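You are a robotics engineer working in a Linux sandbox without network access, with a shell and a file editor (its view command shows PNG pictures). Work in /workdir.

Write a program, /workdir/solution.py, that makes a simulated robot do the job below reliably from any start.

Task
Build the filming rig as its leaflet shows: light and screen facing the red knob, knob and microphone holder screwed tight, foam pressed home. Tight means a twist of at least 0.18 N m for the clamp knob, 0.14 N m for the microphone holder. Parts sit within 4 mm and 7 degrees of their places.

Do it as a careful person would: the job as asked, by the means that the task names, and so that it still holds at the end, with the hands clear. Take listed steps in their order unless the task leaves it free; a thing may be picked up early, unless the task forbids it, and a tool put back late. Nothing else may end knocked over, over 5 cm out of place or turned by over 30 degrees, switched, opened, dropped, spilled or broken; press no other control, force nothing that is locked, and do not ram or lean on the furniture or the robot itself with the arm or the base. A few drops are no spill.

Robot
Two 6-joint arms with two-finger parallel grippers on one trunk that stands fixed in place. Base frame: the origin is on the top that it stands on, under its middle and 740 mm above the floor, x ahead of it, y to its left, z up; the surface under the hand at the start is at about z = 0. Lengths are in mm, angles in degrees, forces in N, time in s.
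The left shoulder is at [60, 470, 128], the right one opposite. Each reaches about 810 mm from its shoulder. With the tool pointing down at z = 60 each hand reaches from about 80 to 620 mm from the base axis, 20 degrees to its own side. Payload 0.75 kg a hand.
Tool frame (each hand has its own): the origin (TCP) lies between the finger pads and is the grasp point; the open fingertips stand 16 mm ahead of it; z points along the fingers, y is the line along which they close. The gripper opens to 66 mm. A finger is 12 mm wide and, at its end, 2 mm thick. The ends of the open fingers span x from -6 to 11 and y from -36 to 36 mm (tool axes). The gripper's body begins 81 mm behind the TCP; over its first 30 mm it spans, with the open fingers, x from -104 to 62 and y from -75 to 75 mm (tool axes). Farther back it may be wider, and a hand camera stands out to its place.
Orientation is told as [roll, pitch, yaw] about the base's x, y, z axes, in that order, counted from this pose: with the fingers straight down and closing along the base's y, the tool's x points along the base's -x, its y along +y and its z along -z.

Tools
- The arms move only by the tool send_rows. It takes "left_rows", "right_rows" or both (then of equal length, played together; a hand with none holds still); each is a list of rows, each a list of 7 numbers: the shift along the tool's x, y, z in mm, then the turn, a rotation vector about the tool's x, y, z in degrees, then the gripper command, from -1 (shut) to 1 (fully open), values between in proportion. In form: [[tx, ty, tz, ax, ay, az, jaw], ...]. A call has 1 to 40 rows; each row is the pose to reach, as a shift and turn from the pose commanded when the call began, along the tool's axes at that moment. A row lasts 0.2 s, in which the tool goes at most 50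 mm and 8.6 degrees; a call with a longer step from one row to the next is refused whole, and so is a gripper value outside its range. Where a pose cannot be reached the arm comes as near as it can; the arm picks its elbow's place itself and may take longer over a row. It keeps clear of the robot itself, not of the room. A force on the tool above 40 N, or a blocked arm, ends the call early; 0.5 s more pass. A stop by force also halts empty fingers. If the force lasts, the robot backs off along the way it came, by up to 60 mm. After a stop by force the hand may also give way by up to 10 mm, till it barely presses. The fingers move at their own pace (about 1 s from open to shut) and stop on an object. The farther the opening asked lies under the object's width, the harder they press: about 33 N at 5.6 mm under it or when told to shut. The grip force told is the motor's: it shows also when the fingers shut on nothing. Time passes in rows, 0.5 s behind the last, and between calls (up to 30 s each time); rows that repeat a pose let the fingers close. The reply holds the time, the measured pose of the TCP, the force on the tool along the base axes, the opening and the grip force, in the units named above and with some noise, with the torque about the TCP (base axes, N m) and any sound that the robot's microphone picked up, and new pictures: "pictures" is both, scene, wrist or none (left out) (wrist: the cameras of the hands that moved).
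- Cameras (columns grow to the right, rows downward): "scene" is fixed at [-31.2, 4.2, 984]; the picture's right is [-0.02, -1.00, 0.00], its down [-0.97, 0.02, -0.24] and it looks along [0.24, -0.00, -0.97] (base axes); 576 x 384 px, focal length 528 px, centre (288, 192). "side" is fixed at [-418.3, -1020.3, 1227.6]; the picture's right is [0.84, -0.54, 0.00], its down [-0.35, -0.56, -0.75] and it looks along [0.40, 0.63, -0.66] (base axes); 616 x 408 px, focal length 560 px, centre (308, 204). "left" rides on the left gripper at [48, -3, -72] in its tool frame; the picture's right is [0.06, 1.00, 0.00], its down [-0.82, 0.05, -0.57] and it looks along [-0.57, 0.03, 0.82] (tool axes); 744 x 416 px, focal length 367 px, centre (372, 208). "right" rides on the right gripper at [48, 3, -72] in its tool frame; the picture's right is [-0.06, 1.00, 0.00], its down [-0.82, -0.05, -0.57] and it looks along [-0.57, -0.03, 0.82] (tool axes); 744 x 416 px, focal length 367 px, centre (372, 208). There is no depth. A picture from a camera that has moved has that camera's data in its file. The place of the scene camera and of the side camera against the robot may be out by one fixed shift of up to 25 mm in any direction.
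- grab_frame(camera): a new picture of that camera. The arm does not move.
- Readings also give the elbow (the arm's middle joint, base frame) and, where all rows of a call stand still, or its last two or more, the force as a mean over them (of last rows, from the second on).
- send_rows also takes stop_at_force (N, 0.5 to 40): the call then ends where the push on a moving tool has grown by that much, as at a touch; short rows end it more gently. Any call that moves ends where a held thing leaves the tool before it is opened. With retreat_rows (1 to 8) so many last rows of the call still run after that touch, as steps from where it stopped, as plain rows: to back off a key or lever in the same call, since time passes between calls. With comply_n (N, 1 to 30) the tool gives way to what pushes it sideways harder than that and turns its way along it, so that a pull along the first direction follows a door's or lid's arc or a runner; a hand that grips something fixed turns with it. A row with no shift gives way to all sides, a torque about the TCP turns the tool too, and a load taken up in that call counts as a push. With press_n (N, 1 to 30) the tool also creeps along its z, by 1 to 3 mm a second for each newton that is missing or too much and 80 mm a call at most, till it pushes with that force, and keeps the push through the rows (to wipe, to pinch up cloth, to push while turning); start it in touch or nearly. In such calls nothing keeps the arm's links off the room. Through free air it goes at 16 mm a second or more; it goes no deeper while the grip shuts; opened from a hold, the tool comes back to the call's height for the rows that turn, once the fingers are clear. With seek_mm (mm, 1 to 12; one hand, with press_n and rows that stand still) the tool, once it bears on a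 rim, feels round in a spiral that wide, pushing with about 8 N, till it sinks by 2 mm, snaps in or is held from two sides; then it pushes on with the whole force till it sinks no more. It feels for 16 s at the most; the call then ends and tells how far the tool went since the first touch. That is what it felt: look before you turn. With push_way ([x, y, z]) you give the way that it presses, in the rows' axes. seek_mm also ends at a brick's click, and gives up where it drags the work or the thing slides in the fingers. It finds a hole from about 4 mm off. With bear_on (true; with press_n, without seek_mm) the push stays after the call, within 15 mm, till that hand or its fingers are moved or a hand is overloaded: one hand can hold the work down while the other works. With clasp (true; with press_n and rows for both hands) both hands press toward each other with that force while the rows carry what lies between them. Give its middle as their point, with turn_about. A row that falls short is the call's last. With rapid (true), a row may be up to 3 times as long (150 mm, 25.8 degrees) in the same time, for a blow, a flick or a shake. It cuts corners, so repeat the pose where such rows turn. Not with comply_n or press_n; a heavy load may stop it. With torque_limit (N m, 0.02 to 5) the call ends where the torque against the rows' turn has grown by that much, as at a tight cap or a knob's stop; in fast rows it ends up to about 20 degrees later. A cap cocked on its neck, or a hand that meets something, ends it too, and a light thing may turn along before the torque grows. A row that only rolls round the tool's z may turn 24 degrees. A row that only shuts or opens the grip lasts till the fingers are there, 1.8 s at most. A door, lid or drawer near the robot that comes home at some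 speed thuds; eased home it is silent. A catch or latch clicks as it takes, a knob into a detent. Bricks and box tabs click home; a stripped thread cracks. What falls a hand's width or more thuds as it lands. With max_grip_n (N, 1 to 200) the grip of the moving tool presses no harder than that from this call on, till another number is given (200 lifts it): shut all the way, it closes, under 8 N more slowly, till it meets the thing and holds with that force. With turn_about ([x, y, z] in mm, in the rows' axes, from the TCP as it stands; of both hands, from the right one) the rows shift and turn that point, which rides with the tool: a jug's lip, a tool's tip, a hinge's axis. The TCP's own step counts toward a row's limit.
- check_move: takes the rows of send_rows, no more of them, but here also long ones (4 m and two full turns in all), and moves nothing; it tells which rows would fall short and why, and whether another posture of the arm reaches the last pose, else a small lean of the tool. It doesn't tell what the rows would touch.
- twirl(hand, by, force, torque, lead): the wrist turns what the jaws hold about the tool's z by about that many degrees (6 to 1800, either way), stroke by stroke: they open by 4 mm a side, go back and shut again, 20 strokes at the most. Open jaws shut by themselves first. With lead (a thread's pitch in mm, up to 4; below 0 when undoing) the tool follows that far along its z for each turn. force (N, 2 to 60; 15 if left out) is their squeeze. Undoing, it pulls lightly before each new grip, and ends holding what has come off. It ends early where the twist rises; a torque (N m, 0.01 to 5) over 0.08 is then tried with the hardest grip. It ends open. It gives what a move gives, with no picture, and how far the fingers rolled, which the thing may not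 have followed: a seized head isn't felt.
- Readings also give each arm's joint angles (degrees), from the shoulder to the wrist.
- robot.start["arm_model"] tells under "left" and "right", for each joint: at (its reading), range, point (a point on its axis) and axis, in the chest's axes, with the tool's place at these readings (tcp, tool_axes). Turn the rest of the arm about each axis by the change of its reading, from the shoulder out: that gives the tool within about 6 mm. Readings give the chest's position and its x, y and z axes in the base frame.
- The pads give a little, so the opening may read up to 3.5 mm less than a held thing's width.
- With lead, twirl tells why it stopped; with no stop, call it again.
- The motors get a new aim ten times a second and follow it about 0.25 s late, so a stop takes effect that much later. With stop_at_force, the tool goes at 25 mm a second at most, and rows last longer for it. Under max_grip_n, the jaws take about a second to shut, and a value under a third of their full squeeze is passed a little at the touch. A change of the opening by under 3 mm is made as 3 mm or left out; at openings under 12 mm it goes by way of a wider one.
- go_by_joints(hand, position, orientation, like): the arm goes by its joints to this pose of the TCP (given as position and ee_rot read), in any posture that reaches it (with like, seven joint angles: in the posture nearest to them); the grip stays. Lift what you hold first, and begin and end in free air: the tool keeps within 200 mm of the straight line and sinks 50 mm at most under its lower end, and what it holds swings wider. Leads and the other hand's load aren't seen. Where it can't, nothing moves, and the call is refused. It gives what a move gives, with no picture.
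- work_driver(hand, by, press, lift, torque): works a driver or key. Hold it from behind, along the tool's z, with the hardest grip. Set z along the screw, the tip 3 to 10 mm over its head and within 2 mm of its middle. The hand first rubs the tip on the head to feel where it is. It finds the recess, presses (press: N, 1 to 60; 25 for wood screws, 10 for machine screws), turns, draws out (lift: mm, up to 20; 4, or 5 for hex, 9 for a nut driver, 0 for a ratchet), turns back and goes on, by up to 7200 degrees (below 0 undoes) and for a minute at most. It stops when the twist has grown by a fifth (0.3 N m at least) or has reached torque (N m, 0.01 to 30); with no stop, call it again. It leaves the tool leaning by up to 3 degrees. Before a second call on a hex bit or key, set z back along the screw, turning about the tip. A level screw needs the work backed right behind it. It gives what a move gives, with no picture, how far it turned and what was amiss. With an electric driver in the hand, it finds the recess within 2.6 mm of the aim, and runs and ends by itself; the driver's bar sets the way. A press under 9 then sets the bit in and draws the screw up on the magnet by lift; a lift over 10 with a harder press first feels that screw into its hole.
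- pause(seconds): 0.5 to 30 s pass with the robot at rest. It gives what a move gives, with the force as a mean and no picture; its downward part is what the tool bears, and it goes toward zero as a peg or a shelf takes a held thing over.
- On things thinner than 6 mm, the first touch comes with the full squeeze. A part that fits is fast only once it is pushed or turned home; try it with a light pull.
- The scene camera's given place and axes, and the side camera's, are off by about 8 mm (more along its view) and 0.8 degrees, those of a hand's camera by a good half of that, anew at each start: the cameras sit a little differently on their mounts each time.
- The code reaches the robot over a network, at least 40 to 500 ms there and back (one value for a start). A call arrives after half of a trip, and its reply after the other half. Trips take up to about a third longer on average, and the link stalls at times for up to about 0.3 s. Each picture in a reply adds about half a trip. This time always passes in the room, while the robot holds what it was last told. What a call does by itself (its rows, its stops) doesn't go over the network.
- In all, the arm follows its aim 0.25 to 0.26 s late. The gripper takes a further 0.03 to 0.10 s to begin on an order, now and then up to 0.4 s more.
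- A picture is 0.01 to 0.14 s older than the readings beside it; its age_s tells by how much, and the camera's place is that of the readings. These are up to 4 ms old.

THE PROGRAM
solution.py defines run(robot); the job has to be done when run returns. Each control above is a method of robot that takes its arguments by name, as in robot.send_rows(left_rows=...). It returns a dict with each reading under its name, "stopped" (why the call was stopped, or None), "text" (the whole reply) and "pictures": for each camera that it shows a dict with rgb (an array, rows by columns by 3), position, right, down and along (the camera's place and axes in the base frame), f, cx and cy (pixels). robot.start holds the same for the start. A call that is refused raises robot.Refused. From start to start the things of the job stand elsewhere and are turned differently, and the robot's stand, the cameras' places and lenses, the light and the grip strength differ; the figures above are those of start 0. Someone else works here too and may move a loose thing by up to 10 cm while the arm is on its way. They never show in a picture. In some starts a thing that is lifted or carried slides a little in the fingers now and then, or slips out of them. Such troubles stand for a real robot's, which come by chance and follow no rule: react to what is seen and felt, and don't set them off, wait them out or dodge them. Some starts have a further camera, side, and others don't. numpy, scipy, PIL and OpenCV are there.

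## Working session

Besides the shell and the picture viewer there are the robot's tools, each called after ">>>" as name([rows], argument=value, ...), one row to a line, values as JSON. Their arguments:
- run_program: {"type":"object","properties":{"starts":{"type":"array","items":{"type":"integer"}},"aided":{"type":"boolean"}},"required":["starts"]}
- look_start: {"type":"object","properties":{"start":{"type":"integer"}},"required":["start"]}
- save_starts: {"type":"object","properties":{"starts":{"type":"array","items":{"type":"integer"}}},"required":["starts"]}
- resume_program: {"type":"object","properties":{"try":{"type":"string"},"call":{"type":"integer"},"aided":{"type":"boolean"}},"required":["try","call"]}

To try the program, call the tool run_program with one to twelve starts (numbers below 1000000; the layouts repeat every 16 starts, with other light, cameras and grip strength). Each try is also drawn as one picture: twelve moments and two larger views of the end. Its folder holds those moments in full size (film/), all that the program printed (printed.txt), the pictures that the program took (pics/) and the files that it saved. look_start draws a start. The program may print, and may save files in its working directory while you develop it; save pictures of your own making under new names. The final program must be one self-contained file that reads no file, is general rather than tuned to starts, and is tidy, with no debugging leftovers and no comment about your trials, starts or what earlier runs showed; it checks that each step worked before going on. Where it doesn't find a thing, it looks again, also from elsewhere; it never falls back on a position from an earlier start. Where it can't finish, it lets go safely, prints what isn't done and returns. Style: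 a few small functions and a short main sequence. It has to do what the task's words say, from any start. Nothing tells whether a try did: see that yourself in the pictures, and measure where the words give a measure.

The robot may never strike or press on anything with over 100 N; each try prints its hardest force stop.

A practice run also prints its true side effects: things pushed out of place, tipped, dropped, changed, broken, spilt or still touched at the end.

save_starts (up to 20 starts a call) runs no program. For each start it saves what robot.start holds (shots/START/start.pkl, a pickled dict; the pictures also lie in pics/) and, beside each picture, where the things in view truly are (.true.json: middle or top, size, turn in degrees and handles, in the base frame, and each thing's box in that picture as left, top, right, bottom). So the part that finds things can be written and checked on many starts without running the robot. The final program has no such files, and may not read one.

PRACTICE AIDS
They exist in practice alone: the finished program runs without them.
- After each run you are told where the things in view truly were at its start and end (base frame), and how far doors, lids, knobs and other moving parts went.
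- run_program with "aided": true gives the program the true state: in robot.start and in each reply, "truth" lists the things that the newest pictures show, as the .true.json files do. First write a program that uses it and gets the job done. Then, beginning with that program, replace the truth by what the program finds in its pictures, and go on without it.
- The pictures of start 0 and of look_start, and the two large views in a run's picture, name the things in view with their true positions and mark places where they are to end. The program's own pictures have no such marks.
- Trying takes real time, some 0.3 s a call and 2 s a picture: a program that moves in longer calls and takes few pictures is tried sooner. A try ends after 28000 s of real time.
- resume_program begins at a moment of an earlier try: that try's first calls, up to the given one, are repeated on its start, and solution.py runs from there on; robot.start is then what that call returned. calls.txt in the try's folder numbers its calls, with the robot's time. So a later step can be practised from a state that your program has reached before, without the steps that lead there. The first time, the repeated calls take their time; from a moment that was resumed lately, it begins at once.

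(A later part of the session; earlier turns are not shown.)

```bash
cd /workdir && cat src/d_belief.py src/e_find.py
```

```text
# ---------------------------------------------------------------- what is known about where things are

class Belief:
    """A Kalman filter over a tree of frames: error holds a correction on trial, cov its covariance."""

    def __init__(self):
        self.frames, self.error, self.cov = [], np.zeros(0), np.zeros((0, 0))

    def add(self, frame, spread):
        self.frames.append(frame)
        self.error, self.cov = np.pad(self.error, (0, 6)), np.pad(self.cov, (0, 6))
        self.cov[-6:, -6:] = np.diag(np.square(spread))
        return slice(len(self.error) - 6, len(self.error))

    def accept(self):
        for frame in self.frames:
            frame.accept()
        self.error[:] = 0

    def save(self):
        return self.cov.copy(), [dict(vars(frame)) for frame in self.frames]

    def restore(self, saved):
        self.cov = saved[0].copy()
        for frame, state in zip(self.frames, saved[1]):
            vars(frame).update(state)


class Frame:
    """A pose relative to a parent frame, with six error terms in the filter."""

    def __init__(self, belief, parent, local, spread=(0,) * 6):
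        self.belief, self.parent, self.local = belief, parent, local
        self.terms = belief.add(self, spread)

    def step(self):
        return self.local @ twist(self.belief.error[self.terms])

    def accept(self):
        self.local = self.step()

    def own_effect(self):
        return np.eye(6)

    def pose(self):
        return self.parent.pose() @ self.step() if self.parent else self.step()

    def family(self):
        """Itself and all that rides on it."""
        return [self] + [kin for frame in self.belief.frames if frame.parent is self for kin in frame.family()]

    def effect(self):
        """How each error term of the filter moves this frame, in its own axes."""
        A = adjoint(inv(self.step())) @ self.parent.effect() if self.parent else np.zeros((6, len(self.belief.error)))
        A[:, self.terms] = self.own_effect()
        return A

    def effect_against(self, other):
        return self.effect() - adjoint(inv(self.pose()) @ other.pose()) @ other.effect()

    def loosen(self, spread, about=None):
        """Adds doubt along and round the axes of a pose (by default its own)."""
        B = (np.eye(6) if about is None else adjoint(inv(self.pose()) @ about)) * spread
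        self.belief.cov[self.terms, self.terms] += B @ B.T

    def attach(self, parent):
        """From now on it rides with another frame."""
        F = np.eye(len(self.belief.error))
        F[self.terms] = self.effect_against(parent)
        self.belief.cov = F @ self.belief.cov @ F.T
        self.parent, self.local = parent, inv(parent.pose()) @ self.pose()

    def rebase(self, T):
        """Moves the frame's axes by T while the thing itself stays."""
        F = np.eye(len(self.belief.error))
        F[self.terms, self.terms] = adjoint(inv(T))
        self.local, self.belief.cov = self.local @ T, F @ self.belief.cov @ F.T

    def put(self, parent, local, spread, about=None):
        """Forgets what was known of it and starts anew."""
        self.parent, self.local = parent, local
        self.belief.cov[self.terms], self.belief.cov[:, self.terms] = 0, 0
        self.loosen(spread, about)

    def tell(self, rows, misses, spread):
        """Takes in that this frame's twist in its parent, times rows, equals misses."""
        cov = self.belief.cov
        A = np.zeros((len(rows), len(cov)))
        A[:, self.terms] = rows
        gain = cov @ A.T @ np.linalg.inv(A @ cov @ A.T + np.diag(np.square(spread)))
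        self.belief.error[:] = gain @ misses
        self.belief.cov = cov - gain @ A @ cov
        self.belief.accept()


class Thing(Frame):
    """A part of the rig or another thing on the table; without a parent, its place isn't known."""

    def __init__(self, belief, name):
        super().__init__(belief, None, np.eye(4))
        self.name, self.fast = name, False
        self.skin = np.vstack([points for solid in self.solids for eye in ([900, 0, 0], [0, 900, 0], [40, 40, 900])
                               for points, _, _ in solid.edges(np.array(eye, float), 12)])
        self.skin = np.unique(self.skin.round(1), axis=0)
        self.middle = (self.skin.min(0) + self.skin.max(0)) / 2
        self.radius = norm(self.skin - self.middle, axis=1).max() + 5

    @property
    def solids(self):
        """Its shape; the foam is as thin as the fingers press it."""
        if self.name != "foam" or not isinstance(self.parent, Hand):
            return SOLIDS[self.name]
        squash, closing = np.clip((41.4 - self.parent.arm.gap) / 42, 0, 0.5), self.local[1] * [1, 1, 0, 0]
        return [Placed(solid, np.eye(4) - squash * np.outer(closing, closing)) for solid in SOLIDS[self.name]]

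    def centre(self):
        return apply(self.pose(), self.middle)


class Camera(Frame):
    def __init__(self, name, *frame):
        super().__init__(*frame)
        self.name = name


class Hand(Frame):
    """The true tool frame of an arm: its error terms are the offsets of the joints' readings."""

    def __init__(self, table, arm):
        self.arm, self.name, self.offsets, self.seen_at = arm, arm.name, np.zeros(6), arm.q
        mount = Frame(table.belief, table, arm.shoulder, (6, 6, 1.5, 0.1, 0.1, 0))
        super().__init__(table.belief, mount, None, (0.8, 0.6, 0.6, 2, 1.8, 1.8))
        eye = shift(48, -3 * SIDE[arm.name], -72) @ turn(Z * (90 - 3.44 * SIDE[arm.name])) @ turn(X * -35.1)
        self.camera = Camera(arm.name, table.belief, self, eye, (3, 3, 7, 0.3, 0.3, 0.3))

    @property
    def solids(self):
        return finger_solids(self.arm.gap)

    def step(self):
        return forward(self.arm.q + self.offsets + self.belief.error[self.terms])[0]

    def accept(self):
        self.offsets = self.offsets + self.belief.error[self.terms]

    def own_effect(self):
        q = self.arm.q + self.offsets
        return untwist(inv(forward(q)[0]) @ forward(q + 0.01 * np.eye(6))[0]).T / 0.01

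    def age(self):
        """The offsets wander a little as the posture changes."""
        self.loosen(np.array([1, 1, 1, 2, 2, 2]) * 0.004 * np.sqrt(np.abs(self.arm.q - self.seen_at).max()))
        self.seen_at = self.arm.q

    def pose_at(self, q):
        return self.parent.pose() @ forward(q + self.offsets)[0]

    def joints_for(self, T):
        return backward(inv(self.parent.pose()) @ T) - self.offsets

    def balls(self, q, gap):
        """Centres (for each set of joint angles) and radii of the balls that make up fingers, hand and arm."""
        T, elbow = forward(np.atleast_2d(q) + self.offsets)
        own = np.vstack([finger_balls(gap), HAND_BALLS])
        wrist, share = T[:, :3, 3] - TOOL * T[:, :3, 2], np.linspace(0.15, 1, 7)[:, None]
        centres = np.hstack([apply(T, own[:, :3]), wrist[:, None] + share * (elbow - wrist)[:, None],
                             share[2:] * elbow[:, None]])
        return apply(self.parent.pose(), centres), np.r_[own[:, 3], np.full(12, 36)]

    def body(self, q=None, gap=None):
        centres, radii = self.balls(self.arm.q if q is None else q, self.arm.gap if gap is None else gap)
        return Balls(np.c_[centres[0], radii])


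# ---------------------------------------------------------------- fitting outlines to pictures

WAYS, MATCH = 8, 0.5


class Picture:
    """A picture and its edges; robot lists the parts of the robot that may hide something in it."""

    def __init__(self, shot, camera, q):
        self.camera, self.q, self.robot = camera, q, []
        self.f, self.middle = shot["f"], np.array([shot["cx"], shot["cy"]]) - 0.5
        self.rgb = shot["rgb"].astype(np.float32)
        self.size = np.array(self.rgb.shape[1::-1])

    def pose(self):
        """Where the camera was, by all that is known now."""
        return self.camera.pose() if self.q is None else self.camera.parent.pose_at(self.q) @ self.camera.local

    def project(self, points):
        return points[..., :2] / np.maximum(points[..., 2:], 1) * self.f + self.middle

    def holds(self, points, border=4):
        uv = self.project(points)
        return (points[..., 2] > 20) & np.all((uv > border) & (uv < self.size - 1 - border), -1)

    def normals(self, points, ways):
        return unit(self.project(points + 0.1 * ways) - self.project(points))[..., ::-1] * [1, -1]

    def pixels(self, uv):
        at = np.clip(uv + 0.5, 0, self.size - 1).astype(int)
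        return at[..., 1], at[..., 0]

    def sample(self, uv):
        uv = uv.astype(np.float32)
        return cv2.remap(self.rgb, uv[..., 0], uv[..., 1], cv2.INTER_LINEAR, borderMode=cv2.BORDER_REPLICATE)

    def nearest_edges(self, uv, normals, reach):
        """Along each normal, the offset of the likeliest edge and how clear it is (0 to 1)."""
        s = np.arange(-reach - 1, reach + 1.1, 0.5)
        line = uv[:, None] + normals[:, None] * s[:, None]
        profile = sum(self.sample(line + k * normals[:, None, ::-1] * [1, -1]) for k in (-1.5, 0, 1.5)) / 3
        slope = norm(profile[:, 2:] - profile[:, :-2], axis=2)
        before, here, after, s = slope[:, :-2], slope[:, 1:-1], slope[:, 2:], s[2:-2]
        strength = here / (0.03 * norm(profile[:, 2:-2], axis=2) + 2)
        peak = (here >= before) & (here > after) & (strength > 0.6)
        best = np.arange(len(uv)), (peak * np.minimum(strength, 4) ** 1.5 * np.exp(-2 * (s / reach) ** 2)).argmax(1)
        offset = s + 0.25 * (before - after) / np.minimum(before - 2 * here + after, -1e-6)
        return offset[best] * peak[best], np.minimum(strength[best] / 1.6, 1) * peak[best]

    def edge_distances(self):
        """For faint and for clear edges, and for each direction, every pixel's distance to such an edge."""
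        smooth = np.log(cv2.GaussianBlur(self.rgb, (0, 0), 0.9) + 38)
        gx, gy = [(cv2.Sobel(smooth, -1, k, 1 - k) * 1000).astype(np.int16) for k in (1, 0)]
        doubled = ((gx + 1j * gy) ** 2).sum(2)
        way = np.angle(doubled) / (2 * np.pi) * WAYS
        maps = np.empty((WAYS,) + way.shape + (2,), np.uint8)
        for level, least in enumerate((130, 350)):
            edges = cv2.Canny(gx, gy, 0.7 * least, least, L2gradient=True) > 0
            for k in range(WAYS):
                others = ~(edges & (np.abs(wrap(way - k, WAYS)) < 0.95))
                maps[k, ..., level] = np.minimum(cv2.distanceTransform(others.astype(np.uint8), cv2.DIST_L2, 3) + 0.4, 255)
        return maps

    def closeness(self, uv, normals, slack):
        """How near (0 to 1) each pixel lies to an edge of the same direction."""
        way = np.round(heading(normals) / 180 * WAYS).astype(int) % WAYS
        return np.clip(1.15 - self.edge_distances[(way, *self.pixels(uv))] / np.float32(slack), 0, 1).mean(-1)


def in_sight(picture, points, blockers):
    """Which points (camera axes) show. Each blocker is: solids, their pose, a margin and a radius round that pose."""
    seen, rays = picture.holds(points), unit(points)
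    for solids, pose, margin, radius in blockers:
        near = pose[:3, 3] @ pose[:3, 3] - (rays @ pose[:3, 3]) ** 2 < radius ** 2
        back = inv(pose)
        for solid in solids:
            open_to = near & seen
            if open_to.any():
                seen[open_to] = ~solid.hides(apply(back, points[open_to]), back[:3, 3], margin)
    return seen


def outline(picture, solids, T, blockers, spacing=4.0):
    """The edge points of solids at pose T (camera axes) that are in sight: places, directions and ways out."""
    eye = inv(T)[:3, 3]
    pieces = [piece for solid in solids
              for piece in solid.edges(eye, max(norm(eye - solid.middle), 60) / picture.f * 0.7 * spacing)]
    edge = np.stack([np.vstack(column) for column in zip(*pieces)])
    gaps = norm(np.diff(picture.project(apply(T, edge[0])), axis=0, prepend=0), axis=1)
    edge = edge[:, np.diff(np.cumsum(np.minimum(gaps, spacing)) // (0.85 * spacing), prepend=0) > 0]
    return edge[:, in_sight(picture, apply(T, edge[0]), [(solids, T, -0.15, np.inf), *blockers])]


def pixel_rates(picture, T, points):
    """How the points' pixels move as the frame T that carries them is twisted."""
    p = apply(T, points)
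    by_place = np.concatenate([np.zeros((len(p), 2, 2)) + np.eye(2), -p[:, :2, None] / p[:, 2:, None]], 2)
    by_shift = by_place * (picture.f / p[:, 2:, None]) @ T[:3, :3]
    return np.concatenate([by_shift, np.radians(np.cross(points[:, None], by_shift))], 2)


def rarity(normals):
    """Weights that let the few edges across a long thing count against the many along it."""
    return ((normals @ (normals.T @ normals) * normals).sum(1) + 4) ** -0.5


def rough_twist(picture, T, edge, doubt):
    """Searches the doubt about a pose for the twist that lays the outline best on the picture's edges."""
    points, ways, _ = edge[:, ::len(edge[0]) // 160 + 1]
    sizes, axes = np.linalg.eigh(doubt)
    root = axes * np.sqrt(np.maximum(sizes, 0))
    rates = pixel_rates(picture, T, points).reshape(-1, 6) @ root
    _, spreads, modes = np.linalg.svd(rates / np.sqrt(len(points)), full_matrices=False)
    uv, normals = picture.project(apply(T, points)), picture.normals(apply(T, points), ways @ T[:3, :3].T)
    best, width = np.zeros((1, 6)), 1.5 * spreads[0]
    while width > 1.5:
        tries = best[random.integers(len(best), size=1500)]
        tries = np.vstack([best, tries + random.normal(size=tries.shape) * np.minimum(width / (spreads + 1e-6), 1.3)
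                           * (spreads > 0.15 * width)])
        width /= 2
        moved = uv + (tries @ modes @ rates.T).reshape(len(tries), -1, 2)
        score = np.average(picture.closeness(moved, normals, max(0.8 * width, 2.5)), 1, rarity(normals))
        best = tries[np.argsort(0.004 * (tries ** 2).sum(1) - score)[:40]]
    return root @ (best[0] @ modes)


def fit(picture, thing, blockers, least=MATCH):
    """Lays a thing's outline on a picture and, if at least that share of it lies on edges, tells the filter.

    Returns the share, or None where too little of the thing is in sight.
    """
    belief, camera = thing.belief, picture.camera
    T = inv(camera.pose()) @ thing.pose()
    edge = outline(picture, thing.solids, T, blockers)
    if len(edge[0]) < 14:
        return None
    A = thing.effect_against(camera)
    doubt = A @ belief.cov @ A.T
    floor = np.diag(np.square([0.06 + 0.0006 * norm(T[:3, 3])] * 3 + [0.06] * 3))
    ray = inv(T)[:3, 3] - edge[0].mean(0)
    floor[:3, :3] += np.outer(ray, ray) * 0.04 / (np.cross(edge[0], unit(ray)).var(0).sum() + 25)
    shows = np.array([1, 1, 1, 1, 1, thing.name not in ROUND_PARTS])
    rough = rough_twist(picture, T, edge, doubt * np.outer(shows, shows))
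    belief.error[:] = belief.cov @ A.T @ np.linalg.solve(doubt + floor, rough)
    leeway, zoom = np.zeros(6), np.clip(picture.f / norm(ray) / 2.2, 1, 2)
    for reach in (5, 4, 3, 2, 2):
        A = thing.effect_against(camera)
        doubt, moved = A @ belief.cov @ A.T + floor, A @ belief.error + leeway
        T = inv(camera.pose()) @ thing.pose() @ twist(leeway)
        if reach == 3 or (reach == 5 and rough.any()):
            edge = outline(picture, thing.solids, T, blockers)
            if len(edge[0]) < 14:
                belief.error[:] = 0
                return None
        points = apply(T, edge[0])
        normals = picture.normals(points, edge[1] @ T[:3, :3].T)
        offsets, clear = picture.nearest_edges(picture.project(points), normals, round(reach * zoom))
        J = np.einsum("ni,nij->nj", normals, pixel_rates(picture, T, edge[0]))
        left = offsets
        for _ in range(4):
            weight = clear / (1 + (3 * left / reach / zoom) ** 2) ** 2 * min(1.0, 12 / np.sqrt(len(J)))
            H = J.T @ (J * weight[:, None])
            pull = np.linalg.solve(np.eye(6) + H @ doubt, J.T @ (weight * offsets) + H @ moved)
            left = offsets - J @ (doubt @ pull - moved)
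        belief.error[:], leeway = belief.cov @ A.T @ pull, floor @ pull
    share = np.average(clear * (np.abs(left) < 1.2 * zoom), weights=(0.4 + 0.6 * edge[2].any(1)) * rarity(normals))
    surprise = pull @ doubt @ pull
    note(picture, thing, points, clear * (np.abs(left) < 1.2 * zoom), share, surprise)  # DEV
    share -= max(surprise - 25, 0) / 100
    if share >= least:
        gain = belief.cov @ A.T
        shrink = gain @ np.linalg.solve(np.eye(6) + H @ doubt, H) @ gain.T
        belief.cov = belief.cov - (shrink + shrink.T) / 2
        belief.accept()
    belief.error[:] = 0
    return share


def camera_pose(shot):
    T = shift(shot["position"])
    T[:3, :3] = Rotation.from_matrix(np.transpose([shot["right"], shot["down"], shot["along"]])).as_matrix()
    return T


class Scene:
    """The robot and the things on its table."""

    def __init__(self, robot):
        self.robot, belief = robot, Belief()
        self.table = Frame(belief, None, np.eye(4))
        self.hands = [Hand(self.table, Arm(robot, name)) for name in SIDE]
        self.cameras = [Camera(name, belief, self.table, camera_pose(shot), (14, 14, 18, 0.8, 0.8, 0.8))
                        for name, shot in robot.start["pictures"].items() if name not in SIDE]
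        self.things = {name: Thing(belief, name) for name in SOLIDS}
        self.base, self.board = self.things["base"], self.things["board"]

    def known(self):
        return [frame for frame in self.table.family() if isinstance(frame, Thing)]

    def loads(self, *hands):
        return [thing for thing in self.things.values() if thing.parent in hands]

    def other(self, hand):
        return self.hands[hand is self.hands[0]]

    def jolt(self, by=1.5):
        """After a touch, base and board may have shifted a little."""
        for thing in self.base, self.board:
            thing.loosen((by, by, 0, 0, 0, 0.6 * by))

    def blockers(self, picture, *apart):
        """All that may hide something in a picture."""
        back = inv(picture.pose())
        things = [(thing.solids, back @ thing.pose(), -0.4, thing.radius + norm(thing.middle))
                  for thing in self.known() if thing not in apart]
        return [*picture.robot, ([Balls(STAND)], back, 0.0, np.inf), *things]

    def take(self, camera):
        shot = self.robot.grab_frame(camera=camera.name)["pictures"][camera.name]
        picture, back = Picture(shot, camera, camera.parent.arm.q if camera.name in SIDE else None), inv(camera.pose())
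        for hand in self.hands:
            hand.age()
            picture.robot.append((hand.solids, back @ hand.pose(), 1.0, 110))
            if camera is not hand.camera:
                picture.robot.append(([hand.body()], back, 3.0, np.inf))
        return picture

    def study(self, picture, things=None):
        """Fits things (by default all) to a picture; tells for each one in sight how well it matched."""
        shares = {thing: fit(picture, thing, self.blockers(picture, thing))
                  for thing in (self.known() if things is None else things) if thing.name != "leaflet"}
        return {thing: share for thing, share in shares.items() if share is not None}

    def measure(self, thing, cameras, spread, about=None):
        """Looks at a thing that may have moved by a spread, or by several times that, and keeps the best fit.

        Tells how well each thing in sight matched, in the picture where it matched best.
        """
        pictures, belief = [self.take(camera) for camera in cameras], thing.belief
        shares = [self.study(picture, [other for other in self.known() if other is not thing]) for picture in pictures]
        before, trials = belief.save(), []
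        for scale, ordered in itertools.product((0.4, 1, 3, 7), itertools.permutations(pictures)):
            belief.restore(before)
            thing.loosen(scale * np.array(spread), about)
            own = [self.study(picture, [thing]) for picture in ordered]
            found = [share[thing] for share in own if share]
            trials.append((sum(found) - 0.012 * scale, own, belief.save()))
            if min(found, default=1) > 0.93:
                break
        _, own, after = max(trials, key=first)
        belief.restore(after)
        noted(pictures, thing, trials)  # DEV
        return {seen: max(share.get(seen, 0) for share in shares + own) for seen in set().union(*shares, *own)}


# ---------------------------------------------------------------- finding things anywhere on the table

CELL = 6
CELLS = np.stack(np.meshgrid(np.arange(-160, 740, CELL), np.arange(-620, 620, CELL), [0.0], indexing="ij"), -1)[:, :, 0]
MIDFIELD = CELLS[36:104:4, 30:-30:4].reshape(-1, 3)


def ground(scene, points, apart=()):
    """The height of what lies under points: the table, the base or the board."""
    height = np.zeros(points.shape[:-1])
    for thing in scene.base, scene.board:
        if thing.parent and thing not in apart:
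            plate = thing.solids[0]
            height[np.all(np.abs(apply(inv(thing.pose()), points)[..., :2]) < plate.high[:2], -1)] = plate.high[2]
    return height


def room_round(things, points):
    """How far points are from the nearest of the things, up to 90 mm."""
    least = np.full(len(points), 90.0)
    for thing in things:
        local = apply(inv(thing.pose()), points)
        near = norm(local - thing.middle, axis=1) < thing.radius + 80
        for solid in thing.solids if near.any() else ():
            least[near] = np.minimum(least[near], solid.distance(local[near]))
    return least


def resting(thing, tilt):
    """The pose of a thing that rests with this tilt, its middle over the origin."""
    T = turn(tilt)
    return shift(*-apply(T, thing.middle)[:2], -apply(T, thing.skin)[:, 2].min()) @ T


class Clue:
    """What one picture tells about where a thing is."""

    def __init__(self, scene, picture, thing):
        self.picture, self.back = picture, inv(picture.pose())
        self.blockers = scene.blockers(picture, *thing.family())
        bare = apply(self.back, MIDFIELD)
        bare = bare[in_sight(picture, bare, self.blockers)]
        wood = picture.rgb[picture.pixels(picture.project(bare))] if len(bare) > 20 else picture.rgb.reshape(-1, 3)
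        warmth = wood[:, 0] / (wood[:, 2] + 20)
        wood = np.median(wood[warmth >= np.percentile(warmth, 30)], 0)
        c = np.log(cv2.GaussianBlur(picture.rgb, (0, 0), 0.8) / wood + 0.04)
        self.tint = np.dstack([c[..., 0] - c[..., 1], c[..., 2] - c[..., 1], c.mean(2)])
        self.alike = self.coloured(thing.name)

    def coloured(self, name):
        return np.any([cv2.inRange(self.tint, *np.transpose(box).astype(float)) for box in COLOURS[name]], 0)

    def shows(self, points):
        return in_sight(self.picture, apply(self.back, points), self.blockers)

    def matches(self, points):
        points = apply(self.back, points)
        return self.alike[self.picture.pixels(self.picture.project(points))] & self.picture.holds(points)

    def rate(self, solids, T, moves, slack):
        """How well edges and colours suit solids at pose T after each of the moves, and how much that counts."""
        picture, scale = self.picture, self.picture.f / norm(apply(self.back, T[:3, 3]))
        edge = outline(picture, solids, self.back @ T, self.blockers, 5)
        if len(edge[0]) < 8:
            return np.zeros(len(moves)), 0.0
        points, ways, out = edge[:, ::len(edge[0]) // 120 + 1] @ T[:3, :3].T
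        points = points + T[:3, 3] + moves[:, None]
        normals = picture.normals(apply(self.back, points[len(moves) // 2]), ways @ self.back[:3, :3].T)
        edges = picture.closeness(picture.project(apply(self.back, points)), normals, 2.5 + slack * scale).mean(1)
        rim = out.any(1)
        step = out[rim] * (2.5 / scale + slack)
        colour = self.matches(points[:, rim] - step) * (1 - 0.7 * self.matches(points[:, rim] + step))
        return edges * (0.3 + 0.7 * np.sqrt(colour.sum(1) / (rim.sum() + 1))), np.sqrt(len(edge[0]))


def likely_spots(scene, thing, clues, rest):
    """The places where a blob of the thing's colour and size shows in most pictures, the best first."""
    size = np.ptp(apply(rest, thing.skin), axis=0)
    floor = CELLS + ground(scene, CELLS, [thing])[..., None] * Z * (thing.radius < 120)
    cells = floor + Z * np.median(apply(rest, thing.skin)[:, 2])
    matches = np.array([clue.matches(cells) for clue in clues])
    open_to = matches.sum(0) >= min(2, 1 + len(clues) // 8)
    open_to[open_to] = Balls(STAND).distance(cells[open_to]) > 8
    if scene.things["leaflet"].parent and thing.name != "leaflet":
        behind = apply(inv(scene.things["leaflet"].pose()), cells)
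        open_to &= (behind[..., 1] < -12) | (np.abs(behind[..., 0]) > 222) & (behind[..., 1] < 150)
    open_to[open_to] = room_round(set(scene.known()) - set(thing.family()), cells[open_to]) > 2
    shown = np.array([clue.shows(cells[open_to]) for clue in clues])
    share = np.zeros(open_to.shape)
    share[open_to] = ((matches[:, open_to] & shown).sum(0) / (shown.sum(0) + 0.12 * len(clues))) ** 2
    blur = np.sqrt(size[0] * size[1]) / 3.5 / CELL
    blob = cv2.GaussianBlur(share, (0, 0), blur) - 2 * cv2.GaussianBlur(share, (0, 0), 3 * blur)
    peaks = (blob == cv2.dilate(blob, np.ones((2 * int(1.5 * blur) + 3,) * 2))) & (blob > max(0.15 * blob.max(), 0.01))
    return floor[peaks][np.argsort(-blob[peaks])[:6]]


def search(scene, thing, pictures, rests, seats):
    """The pose of a thing, lying free or near one of some seats, that suits the pictures best, and its rating."""
    clues, back = [Clue(scene, picture, thing) for picture in pictures], inv(thing.pose())
    solids = [Placed(solid, back @ kin.pose()) for kin in thing.family() for solid in kin.solids]
    others = set(scene.known()) - set(thing.family())
    grid = np.array(list(itertools.product(range(-5, 6), range(-5, 6), [0]))) / 5

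    def rated(views, rest, spot, yaw, span):
        ratings, counts = zip(*[clue.rate(solids, shift(spot) @ turn(Z * yaw) @ rest, grid * span, span / 5)
                                for clue in views])
        rating = np.array(counts) @ ratings / (sum(counts) + 2)
        return rating.max(), spot + grid[rating.argmax()] * span, yaw

    best = 0.0, np.eye(4)
    for seat in seats:
        at = 0 * X
        for span in 0.4 * thing.radius, 0.13 * thing.radius, 3:
            rating, at, _ = rated(clues, seat, at, 0, span)
        log("    seat", thing.name, seat[:3, 3], at, rating)  # DEV
        best = max(best, (rating * (abs(at @ seat[:3, 1]) < 5), shift(at) @ seat), key=first)
    for tilt, period in rests:
        rest = resting(thing, tilt)
        for spot in likely_spots(scene, thing, clues, rest):
            probes = apply(shift(spot) @ rest, thing.skin[::4])
            views = sorted(clues, key=lambda c: -c.shows(probes).mean() * c.picture.f / norm(apply(c.back, spot)))[:5]
            span, step = 0.4 * thing.radius + 8, 15
            tries = [rated(views[:3], rest, spot, yaw, span) for yaw in range(0, period, step)]
            for keep in (3, 2, 2):
                span, step = max(span / 3, 3), step / 2.5
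                tries = [max((rated(views, rest, at, yaw + k * step, span) for k in ((-1, 0, 1) if period > 1 else [0])),
                             key=first) for _, at, yaw in sorted(tries, key=first)[-keep:]]
            rating, at, yaw = max(tries, key=first)
            rating *= room_round(others, apply(shift(at) @ turn(Z * yaw) @ rest, thing.skin)).min() > -4
            log("    spot", thing.name, tilt, at, yaw, rating)  # DEV
            best = max(best, (rating, shift(at) @ turn(Z * yaw) @ rest), key=first)
            if rating > 0.55:
                break
    return best
```

```bash
cd /workdir && cat src/f_plan.py src/g_grasp.py src/h_look.py; cat dev/mk.sh dev/sum.sh dev/pr.sh dev/sub.py
```

```text
# ---------------------------------------------------------------- keeping clear

class NoWay(Setback):
    """A hand can't get to a posture."""


class Room:
    """All that one hand has to keep clear of. A load is a thing and its pose in the hand."""

    def __init__(self, scene, hand, apart=(), others=None):
        self.hand, things = hand, [thing for thing in scene.known() if thing not in apart]
        self.load = [apply(thing.local, thing.skin) for thing in things if thing.parent is hand]
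        self.things = [thing for thing in things if thing.parent is not hand]
        self.bodies = [scene.other(hand).body()] if others is None else others
        leaflet = scene.things["leaflet"]
        self.wall = leaflet.pose()[0, 3] + 200 if leaflet.parent else 560

    def distance(self, points):
        """How far points are from the table, the wall, the robot's stand and the things."""
        flat = points.reshape(-1, 3)
        each = flat[:, 2], self.wall - flat[:, 0], Balls(STAND).distance(flat), room_round(self.things, flat)
        return np.min(each, 0).reshape(points.shape[:-1])

    def clearance(self, q, gap=None):
        """The free space round arm, hand and load for each set of joint angles."""
        centres, radii = self.hand.balls(q, max(self.hand.arm.gap, self.hand.arm.opening) if gap is None else gap)
        own = norm(centres[:, -16:-12, None] - centres[:, None, -11:-8], axis=3).min((1, 2)) - 50
        for points in self.load:
            centres = np.hstack([centres, apply(self.hand.pose_at(np.atleast_2d(q)), points)])
            radii = np.r_[radii, np.zeros(len(points))]
        least = self.distance(centres)
        for body in self.bodies:
            least = np.minimum(least, body.distance(centres.reshape(-1, 3)).reshape(least.shape) - 0.5 * radii)
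        return np.where(own < 0, own, (least - radii).min(1))

    def passable(self, a, b, margin):
        """Whether the straight way between two postures keeps a margin, which may shrink toward its ends."""
        path = resample([a, b], 18)
        free, gone = self.clearance(path), 3.0 * np.arange(len(path))
        return np.all(free > np.minimum(np.minimum(free[0] + gone, free[-1] + gone[::-1]), margin) - 3.1)

    def route(self, start, goal):
        """Postures that lead from start to goal."""
        for margin, count in ((28, 14), (28, 50), (16, 80)):
            if self.passable(start, goal, margin):
                return [goal]
            sides = []
            for end in (start, goal):
                raised = self.hand.joints_for(np.array([shift(Z * h) @ self.hand.pose_at(end) for h in (50, 100, 170)]))
                stops = raised[random.integers(3, size=count)] + random.normal(size=(count, 6)) * [10, 10, 12, 12, 12, 20]
                stops = np.clip(np.vstack([raised, stops - [0, 8, 0, 0, 0, 0]]), *JOINT_RANGE)
                sides.append([end] + [q for q in stops[self.clearance(stops) > margin] if self.passable(end, q, margin)])
            pairs = sorted(itertools.product(*sides), key=lambda pair: len(resample([start, *pair, goal], 10)))
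            for a, b in pairs[:6 * count]:
                if self.passable(a, b, margin):
                    return [a, b, goal]
        raise NoWay(f"the {self.hand.name} hand has no free way")


def travel(scene, hand, q, opening=None):
    """Takes a hand to a posture by a free way; its fingers may change their opening as it goes."""
    if spare_range(q) < -4:
        raise NoWay(f"the {hand.name} hand can't reach that far")
    hand.arm.opening = hand.arm.opening if opening is None else opening
    hand.arm.follow(Room(scene, hand).route(hand.arm.q, q))


def upright(x, y, z, yaw, lean=0):
    """A tool pose with the fingers down, leaning toward the heading that its camera looks along."""
    return shift(x, y, z) @ turn(Z * yaw) @ turn(Y * (180 - lean))


def parking(hand):
    return hand.joints_for(upright(290, 490 * SIDE[hand.name], 320, -90 * SIDE[hand.name]))


def viewpoints(scene, hand, point, distances, others=None):
    """Free postures from which a hand's camera has a point in the part of its picture that no finger hides."""
    cameras = np.array([shift(point) @ turn(Z * yaw) @ turn(X * (slope + 90)) @ turn(Z * roll) @ shift(0, 0, -distance)
                        @ turn(X * -12) for yaw in range(0, 360, 20) for slope in (25, 40, 55, 70)
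                        for roll in (0, 180) for distance in distances])
    q = hand.joints_for(cameras @ inv(hand.camera.local))
    q = q[spare_range(q) > 0]
    return q[Room(scene, hand, others=others).clearance(q) > 35] if len(q) else q


# ---------------------------------------------------------------- choosing grasps

BACK_OFF, LIFT, FOAM_SQUEEZE = 55, 45, 10
Leg = collections.namedtuple("Leg", "hand grasp start end")


@dataclasses.dataclass(eq=False)
class Grasp:
    """The tool's pose on a thing, the width between the fingers, and how unwelcome that hold is."""
    pose: np.ndarray
    width: float
    cost: float


def pinches(point, closing, ways, width, depth, cost=0.0):
    """Grasps that close along one axis on a point, the fingertips reaching depth past it; ways are (way, cost)."""
    for (way, extra), side in itertools.product(ways, (1, -1)):
        T = shift(point)
        T[:3, :3] = np.c_[np.cross(side * closing, way), side * closing, way]
        yield Grasp(T @ shift(-3 * (depth < 15), 0, depth - 15.5), width, cost + extra)


def fan(axis, angles, dear=60.0, middle=-Z):
    """Ways to come in that lean from the middle one; a lean of dear degrees costs 1."""
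    return [(turn(axis * a)[:3, :3] @ middle, abs(a) / dear) for a in angles]


def all_grasps(name):
    leans = range(-90, 91, 15)
    if name == "cradle":
        yield from pinches((0, 59.2, 28), Y, fan(Y, leans), 5, 14)
        yield from pinches((0, 20, 4), X, fan(X, range(-180, 180, 30)), 50, 2, 3)
        yield from pinches((0, -8, 2.75), Z, fan(Z, leans[::2], 90, Y), 5.5, 10, 3)
        for x in (-18, 18):
            yield from pinches((x, 25, 2.75), Z, fan(Z, leans[2:-2:2], 90, -np.sign(x) * X), 5.5, 10, 3)
    if name == "knob":
        yield from pinches(24.5 * Z, Y, fan(Y, [0]), 27, 15.5)
        yield from pinches(20.5 * Z, Y, fan(Y, range(15, 166, 15)), 27, 6, 0.5)
        yield from pinches(6 * Z, Y, fan(Y, range(0, 46, 15), 60, Z), 17.6, 4, 2)
    if name == "holder":
        yield from pinches(54 * Z, Y, fan(Y, [0]), 29, 15.5)
        yield from pinches(51 * Z, Y, fan(Y, range(30, 91, 10), 200), 29, 7, 0.5)
        yield from pinches(14 * Z, Y, fan(Y, range(0, 91, 30), 200, Z), 23.5, 6, 1.5)
    if name == "post":
        yield from pinches(84 * Z, Y, fan(Y, leans[6:]), 16, 12)
        yield from pinches(75 * Z, Y, fan(Y, leans[8:]), 16, 1, 1)
    if name == "ring":
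        for angle in range(-120, 121, 20):
            spoke = turn(Y * angle)[:3, 2]
            point, cost = 98 * Z + 61 * spoke, 2.5 * abs(spoke[0])
            yield from pinches(point, Y, fan(Y, range(-60, 61, 20), 90, -spoke), 20, 9, cost)
            for face in (1, -1):
                yield from pinches(point, spoke, fan(spoke, range(-40, 41, 20), 90, face * Y), 23, 5, cost + 0.6)
    if name == "phone":
        for x in range(-60, 61, 12):
            yield from pinches((x, 0, 60), Y, fan(Y, leans, 150), 9, 12, abs(x) / 25)
    if name == "microphone":
        yield from pinches(70.5 * Z, Y, fan(Y, leans[6:]), 26, 5)
        yield from pinches(50 * Z, Y, fan(Y, (90, 105)), 20, 7)
        yield from pinches(60 * Z, Y, fan(Y, leans[8:11]), 34, 8, 1)
    if name == "foam":
        yield from pinches(19 * Z, Y, fan(Y, leans[6:]), 42, 8)


def stand_off(thing, grasp):
    """How far back from a grasp the fingers can move sideways without touching the thing."""
    fingers = np.vstack([finger_balls(gap)[:, :3] for gap in (0, grasp.width)])
    for back in range(20, 100, 5):
        if min(solid.distance(apply(grasp.pose, fingers - back * Z)).min() for solid in thing.solids) > 8:
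            break
    return back


@functools.cache
def grasps_of(thing):
    """The grasps in which nothing but the fingertips touches the thing, and from which they soon come clear."""
    def fits(grasp):
        fingers = apply(grasp.pose, finger_balls(grasp.width)[:, :3])
        return all((solid.distance(fingers) > finger_balls(0)[:, 3] - 1.2).all()
                   and (solid.distance(apply(grasp.pose, HAND_BALLS[:, :3])) > HAND_BALLS[:, 3] + 7).all()
                   for solid in thing.solids)

    return [grasp for grasp in all_grasps(thing.name) if fits(grasp) and stand_off(thing, grasp) <= BACK_OFF - 10]


def likenesses(thing):
    """The turns that leave a thing looking the same."""
    if thing.name == "post":
        return np.array([turn(Z * a) @ flip for a in (0, 90, 180, 270) for flip in (np.eye(4), shift(95 * Z) @ turn(180 * X))])
    return np.array([turn(Z * a) for a in range(0, 360, 15 if thing.name in ROUND_PARTS else 360)])


def rate_grasp(room, grasp, poses, rise):
    """What a grasp costs on a thing at each of some poses, if the thing is to go straight up or down by rise."""
    T = poses @ grasp.pose
    q = room.hand.joints_for(np.vstack([T, T @ shift(-0.4 * BACK_OFF * Z), T @ shift(-BACK_OFF * Z),
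                                        shift(0.5 * rise * Z) @ T, shift(rise * Z) @ T])).reshape(5, -1, 6)
    spare, costs = spare_range(q).min(0), np.full(len(poses), np.inf)
    fine = (spare > 0) & (np.ptp(q, axis=0).max(1) < 70)
    if fine.any():
        opened = room.clearance(q[:3, fine].reshape(-1, 6), min(grasp.width + 12, WIDEST)).reshape(3, -1)
        free = np.vstack([opened, room.clearance(q[3:, fine].reshape(-1, 6), grasp.width).reshape(2, -1)])
        tight = 5 / np.maximum(free[0], 0.1) + 16 / np.maximum(free[1:].min(0), 0.1)
        costs[fine] = np.where(free.min(0) > 1.5, grasp.cost / 2 + tight + 5 / (spare[fine] + 2), np.inf)
    return costs


def best_holds(scene, thing, pose, rise, choices):
    """For each choice of hand and grasp that will do, the least cost and the likeness of the pose that has it."""
    rooms, alike = {hand: Room(scene, hand, [thing], others=[]) for hand in scene.hands}, pose @ likenesses(thing)
    costs = {(hand, grasp): rate_grasp(rooms[hand], grasp, alike, rise) for hand, grasp in choices}
    return {choice: (row.min(), alike[row.argmin()]) for choice, row in costs.items() if row.min() < np.inf}


def cheapest_leg(starts, ends):
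    legs = [(starts[key][0] + ends[key][0], Leg(*key, starts[key][1], ends[key][1])) for key in starts if key in ends]
    return min(legs, key=first, default=(np.inf, None))


def stopovers(scene, thing, rests):
    """Poses in which a part can be left for a while: in its place on the board, or on free spots of the table."""
    if thing.name in STORED and scene.board.parent:
        yield from (scene.board.pose() @ STORED[thing.name].pose @ turn(Z * yaw) for yaw in (0, 180))
        return
    spots, room = MIDFIELD, Room(scene, scene.hands[0], [thing])
    free = np.minimum(room_round(room.things, spots + 10 * Z), Balls(STAND).distance(spots))
    merit = np.minimum(free, 75) - 0.06 * norm(spots - [290, 0.3 * thing.centre()[1], 0], axis=1)
    for _ in range(3):
        spot = spots[np.where(free > thing.radius, merit, -np.inf).argmax()]
        merit[norm(spots - spot, axis=1) < 110] -= 1000
        for tilt, period in rests:
            yield from (shift(spot) @ turn(Z * yaw) @ resting(thing, tilt) for yaw in range(0, period, 45))


def ways_by_stopover(scene, thing, picks, places):
    """Plans that put the thing down and take it anew."""
    for pose in stopovers(scene, thing, [rest for rest in RESTS[thing.name] if not rest[0].any()]):
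        stops = best_holds(scene, thing, pose, LIFT, picks | places)
        (a, out), (b, on) = cheapest_leg(picks, stops), cheapest_leg(stops, places)
        yield a + b + 1, [out, on]


def holds_in_air(hand, holds, poses):
    """The cheapest ways for a hand to hold a thing at one of some poses: cost, grasp and pose."""
    grasps = sorted((grasp for owner, grasp in holds if owner is hand), key=lambda grasp: holds[hand, grasp][0])[:40]
    ways = [(holds[hand, grasp][0] + grasp.cost / 2, grasp, pose) for grasp in grasps for pose in poses]
    if not ways:
        return []
    T = np.array([pose @ grasp.pose for _, grasp, pose in ways])
    spare = np.minimum(*[spare_range(hand.joints_for(T @ shift(-back * Z))) for back in (0, BACK_OFF)])
    return sorted(((cost + 5 / (s + 2), *way) for (cost, *way), s in zip(ways, spare) if s > 3), key=first)[:25]


def ways_by_air(scene, thing, picks, places):
    """Plans that pass the thing from one hand to the other."""
    pairs = []
    for giver, x, yaw, tilt in itertools.product(scene.hands, (240, 330), range(0, 360, 30), (0, 90)):
        poses = shift(x, 0, 330) @ turn(Z * yaw) @ turn(X * tilt) @ shift(-thing.middle) @ likenesses(thing)[::3]
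        sides = holds_in_air(giver, picks, poses), holds_in_air(scene.other(giver), places, poses)
        pairs += [(a[0] + b[0] + 2 + tilt / 60, giver, a[1:], b[1:]) for a, b in itertools.product(*sides)
                  if norm(apply(a[2] @ a[1].pose, -80 * Z) - apply(b[2] @ b[1].pose, -80 * Z)) > 150]
    for cost, giver, (old, given), (new, taken) in sorted(pairs, key=first)[:1500]:
        taker = scene.other(giver)
        q = giver.joints_for(given @ old.pose), taker.joints_for(taken @ new.pose)
        room = Room(scene, taker, [thing], others=[giver.body(q[0], old.width + 12)])
        if (room.clearance(q[1], new.width + 20) > 12 and Room(scene, giver, [thing], []).clearance(q[0]) > 25
                and room.distance(apply(given, thing.skin)).min() > 25):
            yield cost, [Leg(giver, old, picks[giver, old][1], given), Leg(taker, new, taken, places[taker, new][1])]
            return


def present_hold(thing):
    """The hold in which a hand has a thing just now, in the form that best_holds gives."""
    return {(thing.parent, Grasp(inv(thing.local), thing.parent.arm.gap, 0)): (0, thing.pose())}


def plan_legs(scene, thing):
    """How to bring a thing to its seat: in one go, or with a new grasp on the way."""
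    seat, choices = SEATS[thing.name], dict.fromkeys(itertools.product(scene.hands, grasps_of(thing)))
    picks = present_hold(thing) if thing.parent in scene.hands else best_holds(scene, thing, thing.pose(), LIFT, choices)
    places = best_holds(scene, thing, scene.base.pose() @ seat.pose, seat.entry + 20, choices | picks)
    cost, leg = cheapest_leg(picks, places)
    plans = [(cost, [leg])]
    if cost > 5.5:
        plans += ways_by_stopover(scene, thing, picks, places)
    if min(plans, key=first)[0] > 12:
        plans += ways_by_air(scene, thing, picks, places)
    cost, legs = min(plans, key=first)
    log("plan", thing.name, len(picks), len(places), np.array([p[0] for p in plans]).round(1)[:8], cost)  # DEV
    if cost == np.inf:
        raise Setback(f"no hand can bring the {thing.name} to its place")
    return legs


# ---------------------------------------------------------------- looking round

ROUND = [(280, 270, -90, 0), (150, 160, -10, 0), (370, 190, -170, -10), (270, -20, 90, -28), (330, 240, -110, 22),
         (200, 380, 0, 0)]
LOOSE = ("foam", "knob", "cradle", "microphone", "holder")


class Lost(Setback):
    """A thing isn't where it was thought to be."""

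    def __init__(self, thing):
        super().__init__(f"the {thing.name} isn't where it was")
        self.thing = thing


def park(scene, hand):
    if np.abs(hand.arm.q - parking(hand)).max() > 6:
        travel(scene, hand, parking(hand))
        hand.arm.reset_aim()


def wake(scene):
    """Takes the hands out of the way and learns from the fingers how their cameras sit."""
    for hand in scene.hands:
        hand.arm.follow([hand.arm.q + [0, -12, 0, 0, 8, 0], parking(hand)])
        hand.arm.reset_aim()
        for opening in (20, WIDEST):
            hand.arm.grip(opening)
            fit(scene.take(hand.camera), hand, [], 0.4)


def look_from(scene, hand, q):
    """A list with the picture from a posture, empty if there is no way to it."""
    with contextlib.suppress(NoWay):
        travel(scene, hand, q)
        picture = scene.take(hand.camera)
        scene.study(picture)
        return [picture]
    return []


def look_round(scene):
    """Pictures of the whole table from both hands."""
    pictures = []
    for hand in scene.hands:
        park(scene, scene.other(hand))
        for x, y, yaw, lean in ROUND:
            q = hand.joints_for(upright(x, y * SIDE[hand.name], 320, yaw * SIDE[hand.name], lean))
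            if spare_range(q) > 0 and Room(scene, hand).clearance(q) > 25:
                pictures += look_from(scene, hand, q)
        park(scene, hand)
    return pictures


def look_about(scene, point, height):
    """Pictures of one place from above a height, from sides as different as the hands can reach."""
    pictures = []
    for hand in scene.hands:
        park(scene, scene.other(hand))
        postures = viewpoints(scene, hand, point, (height + 30, height + 110))
        eyes = (hand.pose_at(postures) @ hand.camera.local)[:, :3, 3] if len(postures) else np.zeros((0, 3))
        novelty = np.where(eyes[:, 2] > height, 1000 - norm(eyes - point, axis=1), 0)
        for _ in range(3):
            if novelty.max(initial=0) > 90:
                pictures += look_from(scene, hand, postures[novelty.argmax()])
                novelty = np.minimum(novelty, norm(eyes - eyes[novelty.argmax()], axis=1))
        park(scene, hand)
    return pictures


def find(scene, thing, pictures, rests, least=0.45, seats=()):
    """Searches the pictures for a thing and, if it shows well enough, takes it to be there."""
    thing.parent = None
    rating, pose = search(scene, thing, pictures, rests, seats)
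    log("find", thing.name, rating, pose[:3, 3], rotvec(pose))  # DEV
    if rating > least:
        thing.put(scene.table, pose, (3, 3, 0.2, 0, 0, 3), shift(apply(pose, thing.middle)))
    return rating > least


def find_again(scene, thing):
    """Looks for a thing: first round the place where it was last, then everywhere."""
    last = thing.centre() if thing.parent else MIDFIELD.mean(0)
    seats = [root.pose() @ seats[thing.name].pose @ shift(0.5 * seats[thing.name].rest * Z)
             for root, seats in ((scene.base, SEATS), (scene.board, STORED)) if thing.name in seats and root.parent]
    thing.parent = None
    pictures = look_about(scene, last * [1, 1, 0], 380 if thing.radius > 90 else 270)
    pictures += [scene.take(camera) for camera in scene.cameras]
    if not find(scene, thing, pictures, RESTS[thing.name], 0.45, seats):
        pictures += look_round(scene)
        if not find(scene, thing, pictures, RESTS[thing.name], 0.38, seats):
            raise Setback(f"the {thing.name} can't be found")
    if thing.name in SEATS:
        thing.loosen((0, 0, 1.5, 3, 3, 0), shift(thing.centre()))
    for picture in pictures:
        scene.study(picture, [thing])


def take_stock(scene):
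    """Finds the things on the table: base and board roughly from afar, then all of them with the hands' cameras."""
    wake(scene)
    for name, seat in STORED.items():
        scene.things[name].put(scene.board, seat.pose, (0.5, 0.5, 0.3, 1, 1, 1))
    pictures = [scene.take(camera) for camera in scene.cameras]
    for thing in scene.base, scene.board:
        if find(scene, thing, pictures[:1], RESTS[thing.name], 0.3):
            thing.put(scene.table, thing.local, (60, 60, 0, 0, 0, 6))
    for picture in pictures:
        scene.study(picture, [thing for thing in (scene.base, scene.board) if thing.parent])
    pictures += look_round(scene)
    for name in ("base", "board", "leaflet", *LOOSE):
        if not scene.things[name].parent:
            find(scene, scene.things[name], pictures, RESTS[name][:2 if name in ("holder", "microphone") else 1])
    return True


def vagueness(scene, hand, q, thing, pose, bodies):
    """By about how many mm a hand's picture from a posture would leave the pose of a thing in doubt."""
    view = Picture(scene.robot.start["pictures"][hand.name], hand.camera, q)
    T = inv(view.pose()) @ pose
    view.robot = [(OPEN_FINGERS, inv(hand.camera.local), 1.0, np.inf), (bodies, inv(view.pose()), 3.0, np.inf)]
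    points, ways, _ = outline(view, thing.solids, T, scene.blockers(view, thing), 12)
    J = np.einsum("ni,nij->nj", view.normals(apply(T, points), ways @ T[:3, :3].T), pixel_rates(view, T, points))
    return np.sqrt(np.diag(np.linalg.inv(J.T @ J + 0.05 * np.eye(6))) @ [1, 1, 1, 0.5, 0.5, 0])


def vantages(scene, hand, thing, stages):
    """Takes an idle hand to one good view of a thing after another. A stage is a pose of it and what hides it then."""
    postures = viewpoints(scene, hand, apply(stages[0][0], 0.4 * thing.middle), (170, 220, 290), [b for _, b in stages])
    views = []
    for q in postures[::len(postures) // 70 + 1]:
        doubt = sum(vagueness(scene, hand, q, thing, pose, [body]) for pose, body in stages) / len(stages)
        views.append((doubt + np.abs(q - hand.arm.q).max() / 900, q))
    tried = []
    for doubt, q in sorted(views, key=first):
        eye = hand.pose_at(q)[:3, 3]
        if len(tried) < 3 and all(norm(eye - other) > 70 for other in tried):
            tried.append(eye)
            log("vantage", hand.name, len(postures), doubt, eye)  # DEV
            try:
                travel(scene, hand, q, WIDEST)
            except NoWay:
                continue
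            yield hand.camera


#!/bin/bash
cd /workdir && cat src/[a-z]_*.py dev/debug.py dev/$1.py > solution.py && python -m py_compile solution.py && echo built
#!/bin/bash
# sum.sh RUNPREFIX : setbacks and verdicts
for d in $(ls -d /workdir/runs/$1_start* | sort -V); do echo "== $(basename $d) $(grep -c 'RESULT.*True' $d/printed.txt)/8"; grep -E "SETBACK|RESULT.*False|VERDICT|Error|Exception|HEARD|STOP" $d/printed.txt | grep -v "torque\|heard: snap" | cut -c1-${W:-230} | head -${N:-9}; done
#!/bin/bash
# pr.sh RUN [from-pattern]
cut -c1-${W:-260} /workdir/runs/$1/printed.txt | grep -v '^ *$' | grep -v ' spot ' | if [ -n "$2" ]; then sed -n "/$2/,\$p"; else cat; fi
def sub(f,*pairs):
    import glob
    f=glob.glob('/workdir/src/'+f+'_*.py')[0] if len(f)==1 else '/workdir/'+f
    s=open(f).read()
    for a,b in zip(pairs[::2],pairs[1::2]):
        assert s.count(a)==1,(s.count(a),a)
        s=s.replace(a,b)
    open(f,'w').write(s)
def redo(f,head,new):
    """replace the def/class starting with head up to the next one of the same indent"""
    import glob,re
    f=glob.glob('/workdir/src/'+f+'_*.py')[0] if len(f)==1 else '/workdir/'+f
    L=open(f).read().split('\n');I=[i for i,l in enumerate(L) if l.lstrip().startswith(head)];assert len(I)==1,(head,I)
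    i=I[0];ind=len(L[i])-len(L[i].lstrip());j=i+1
    while j<len(L) and (not L[j].strip() or len(L[j])-len(L[j].lstrip())>ind or L[j].strip() in('}',']',')')): j+=1
    while not L[j-1].strip(): j-=1
    L[i:j]=new.strip('\n').split('\n') if new else []
    open(f,'w').write('\n'.join(L))
```

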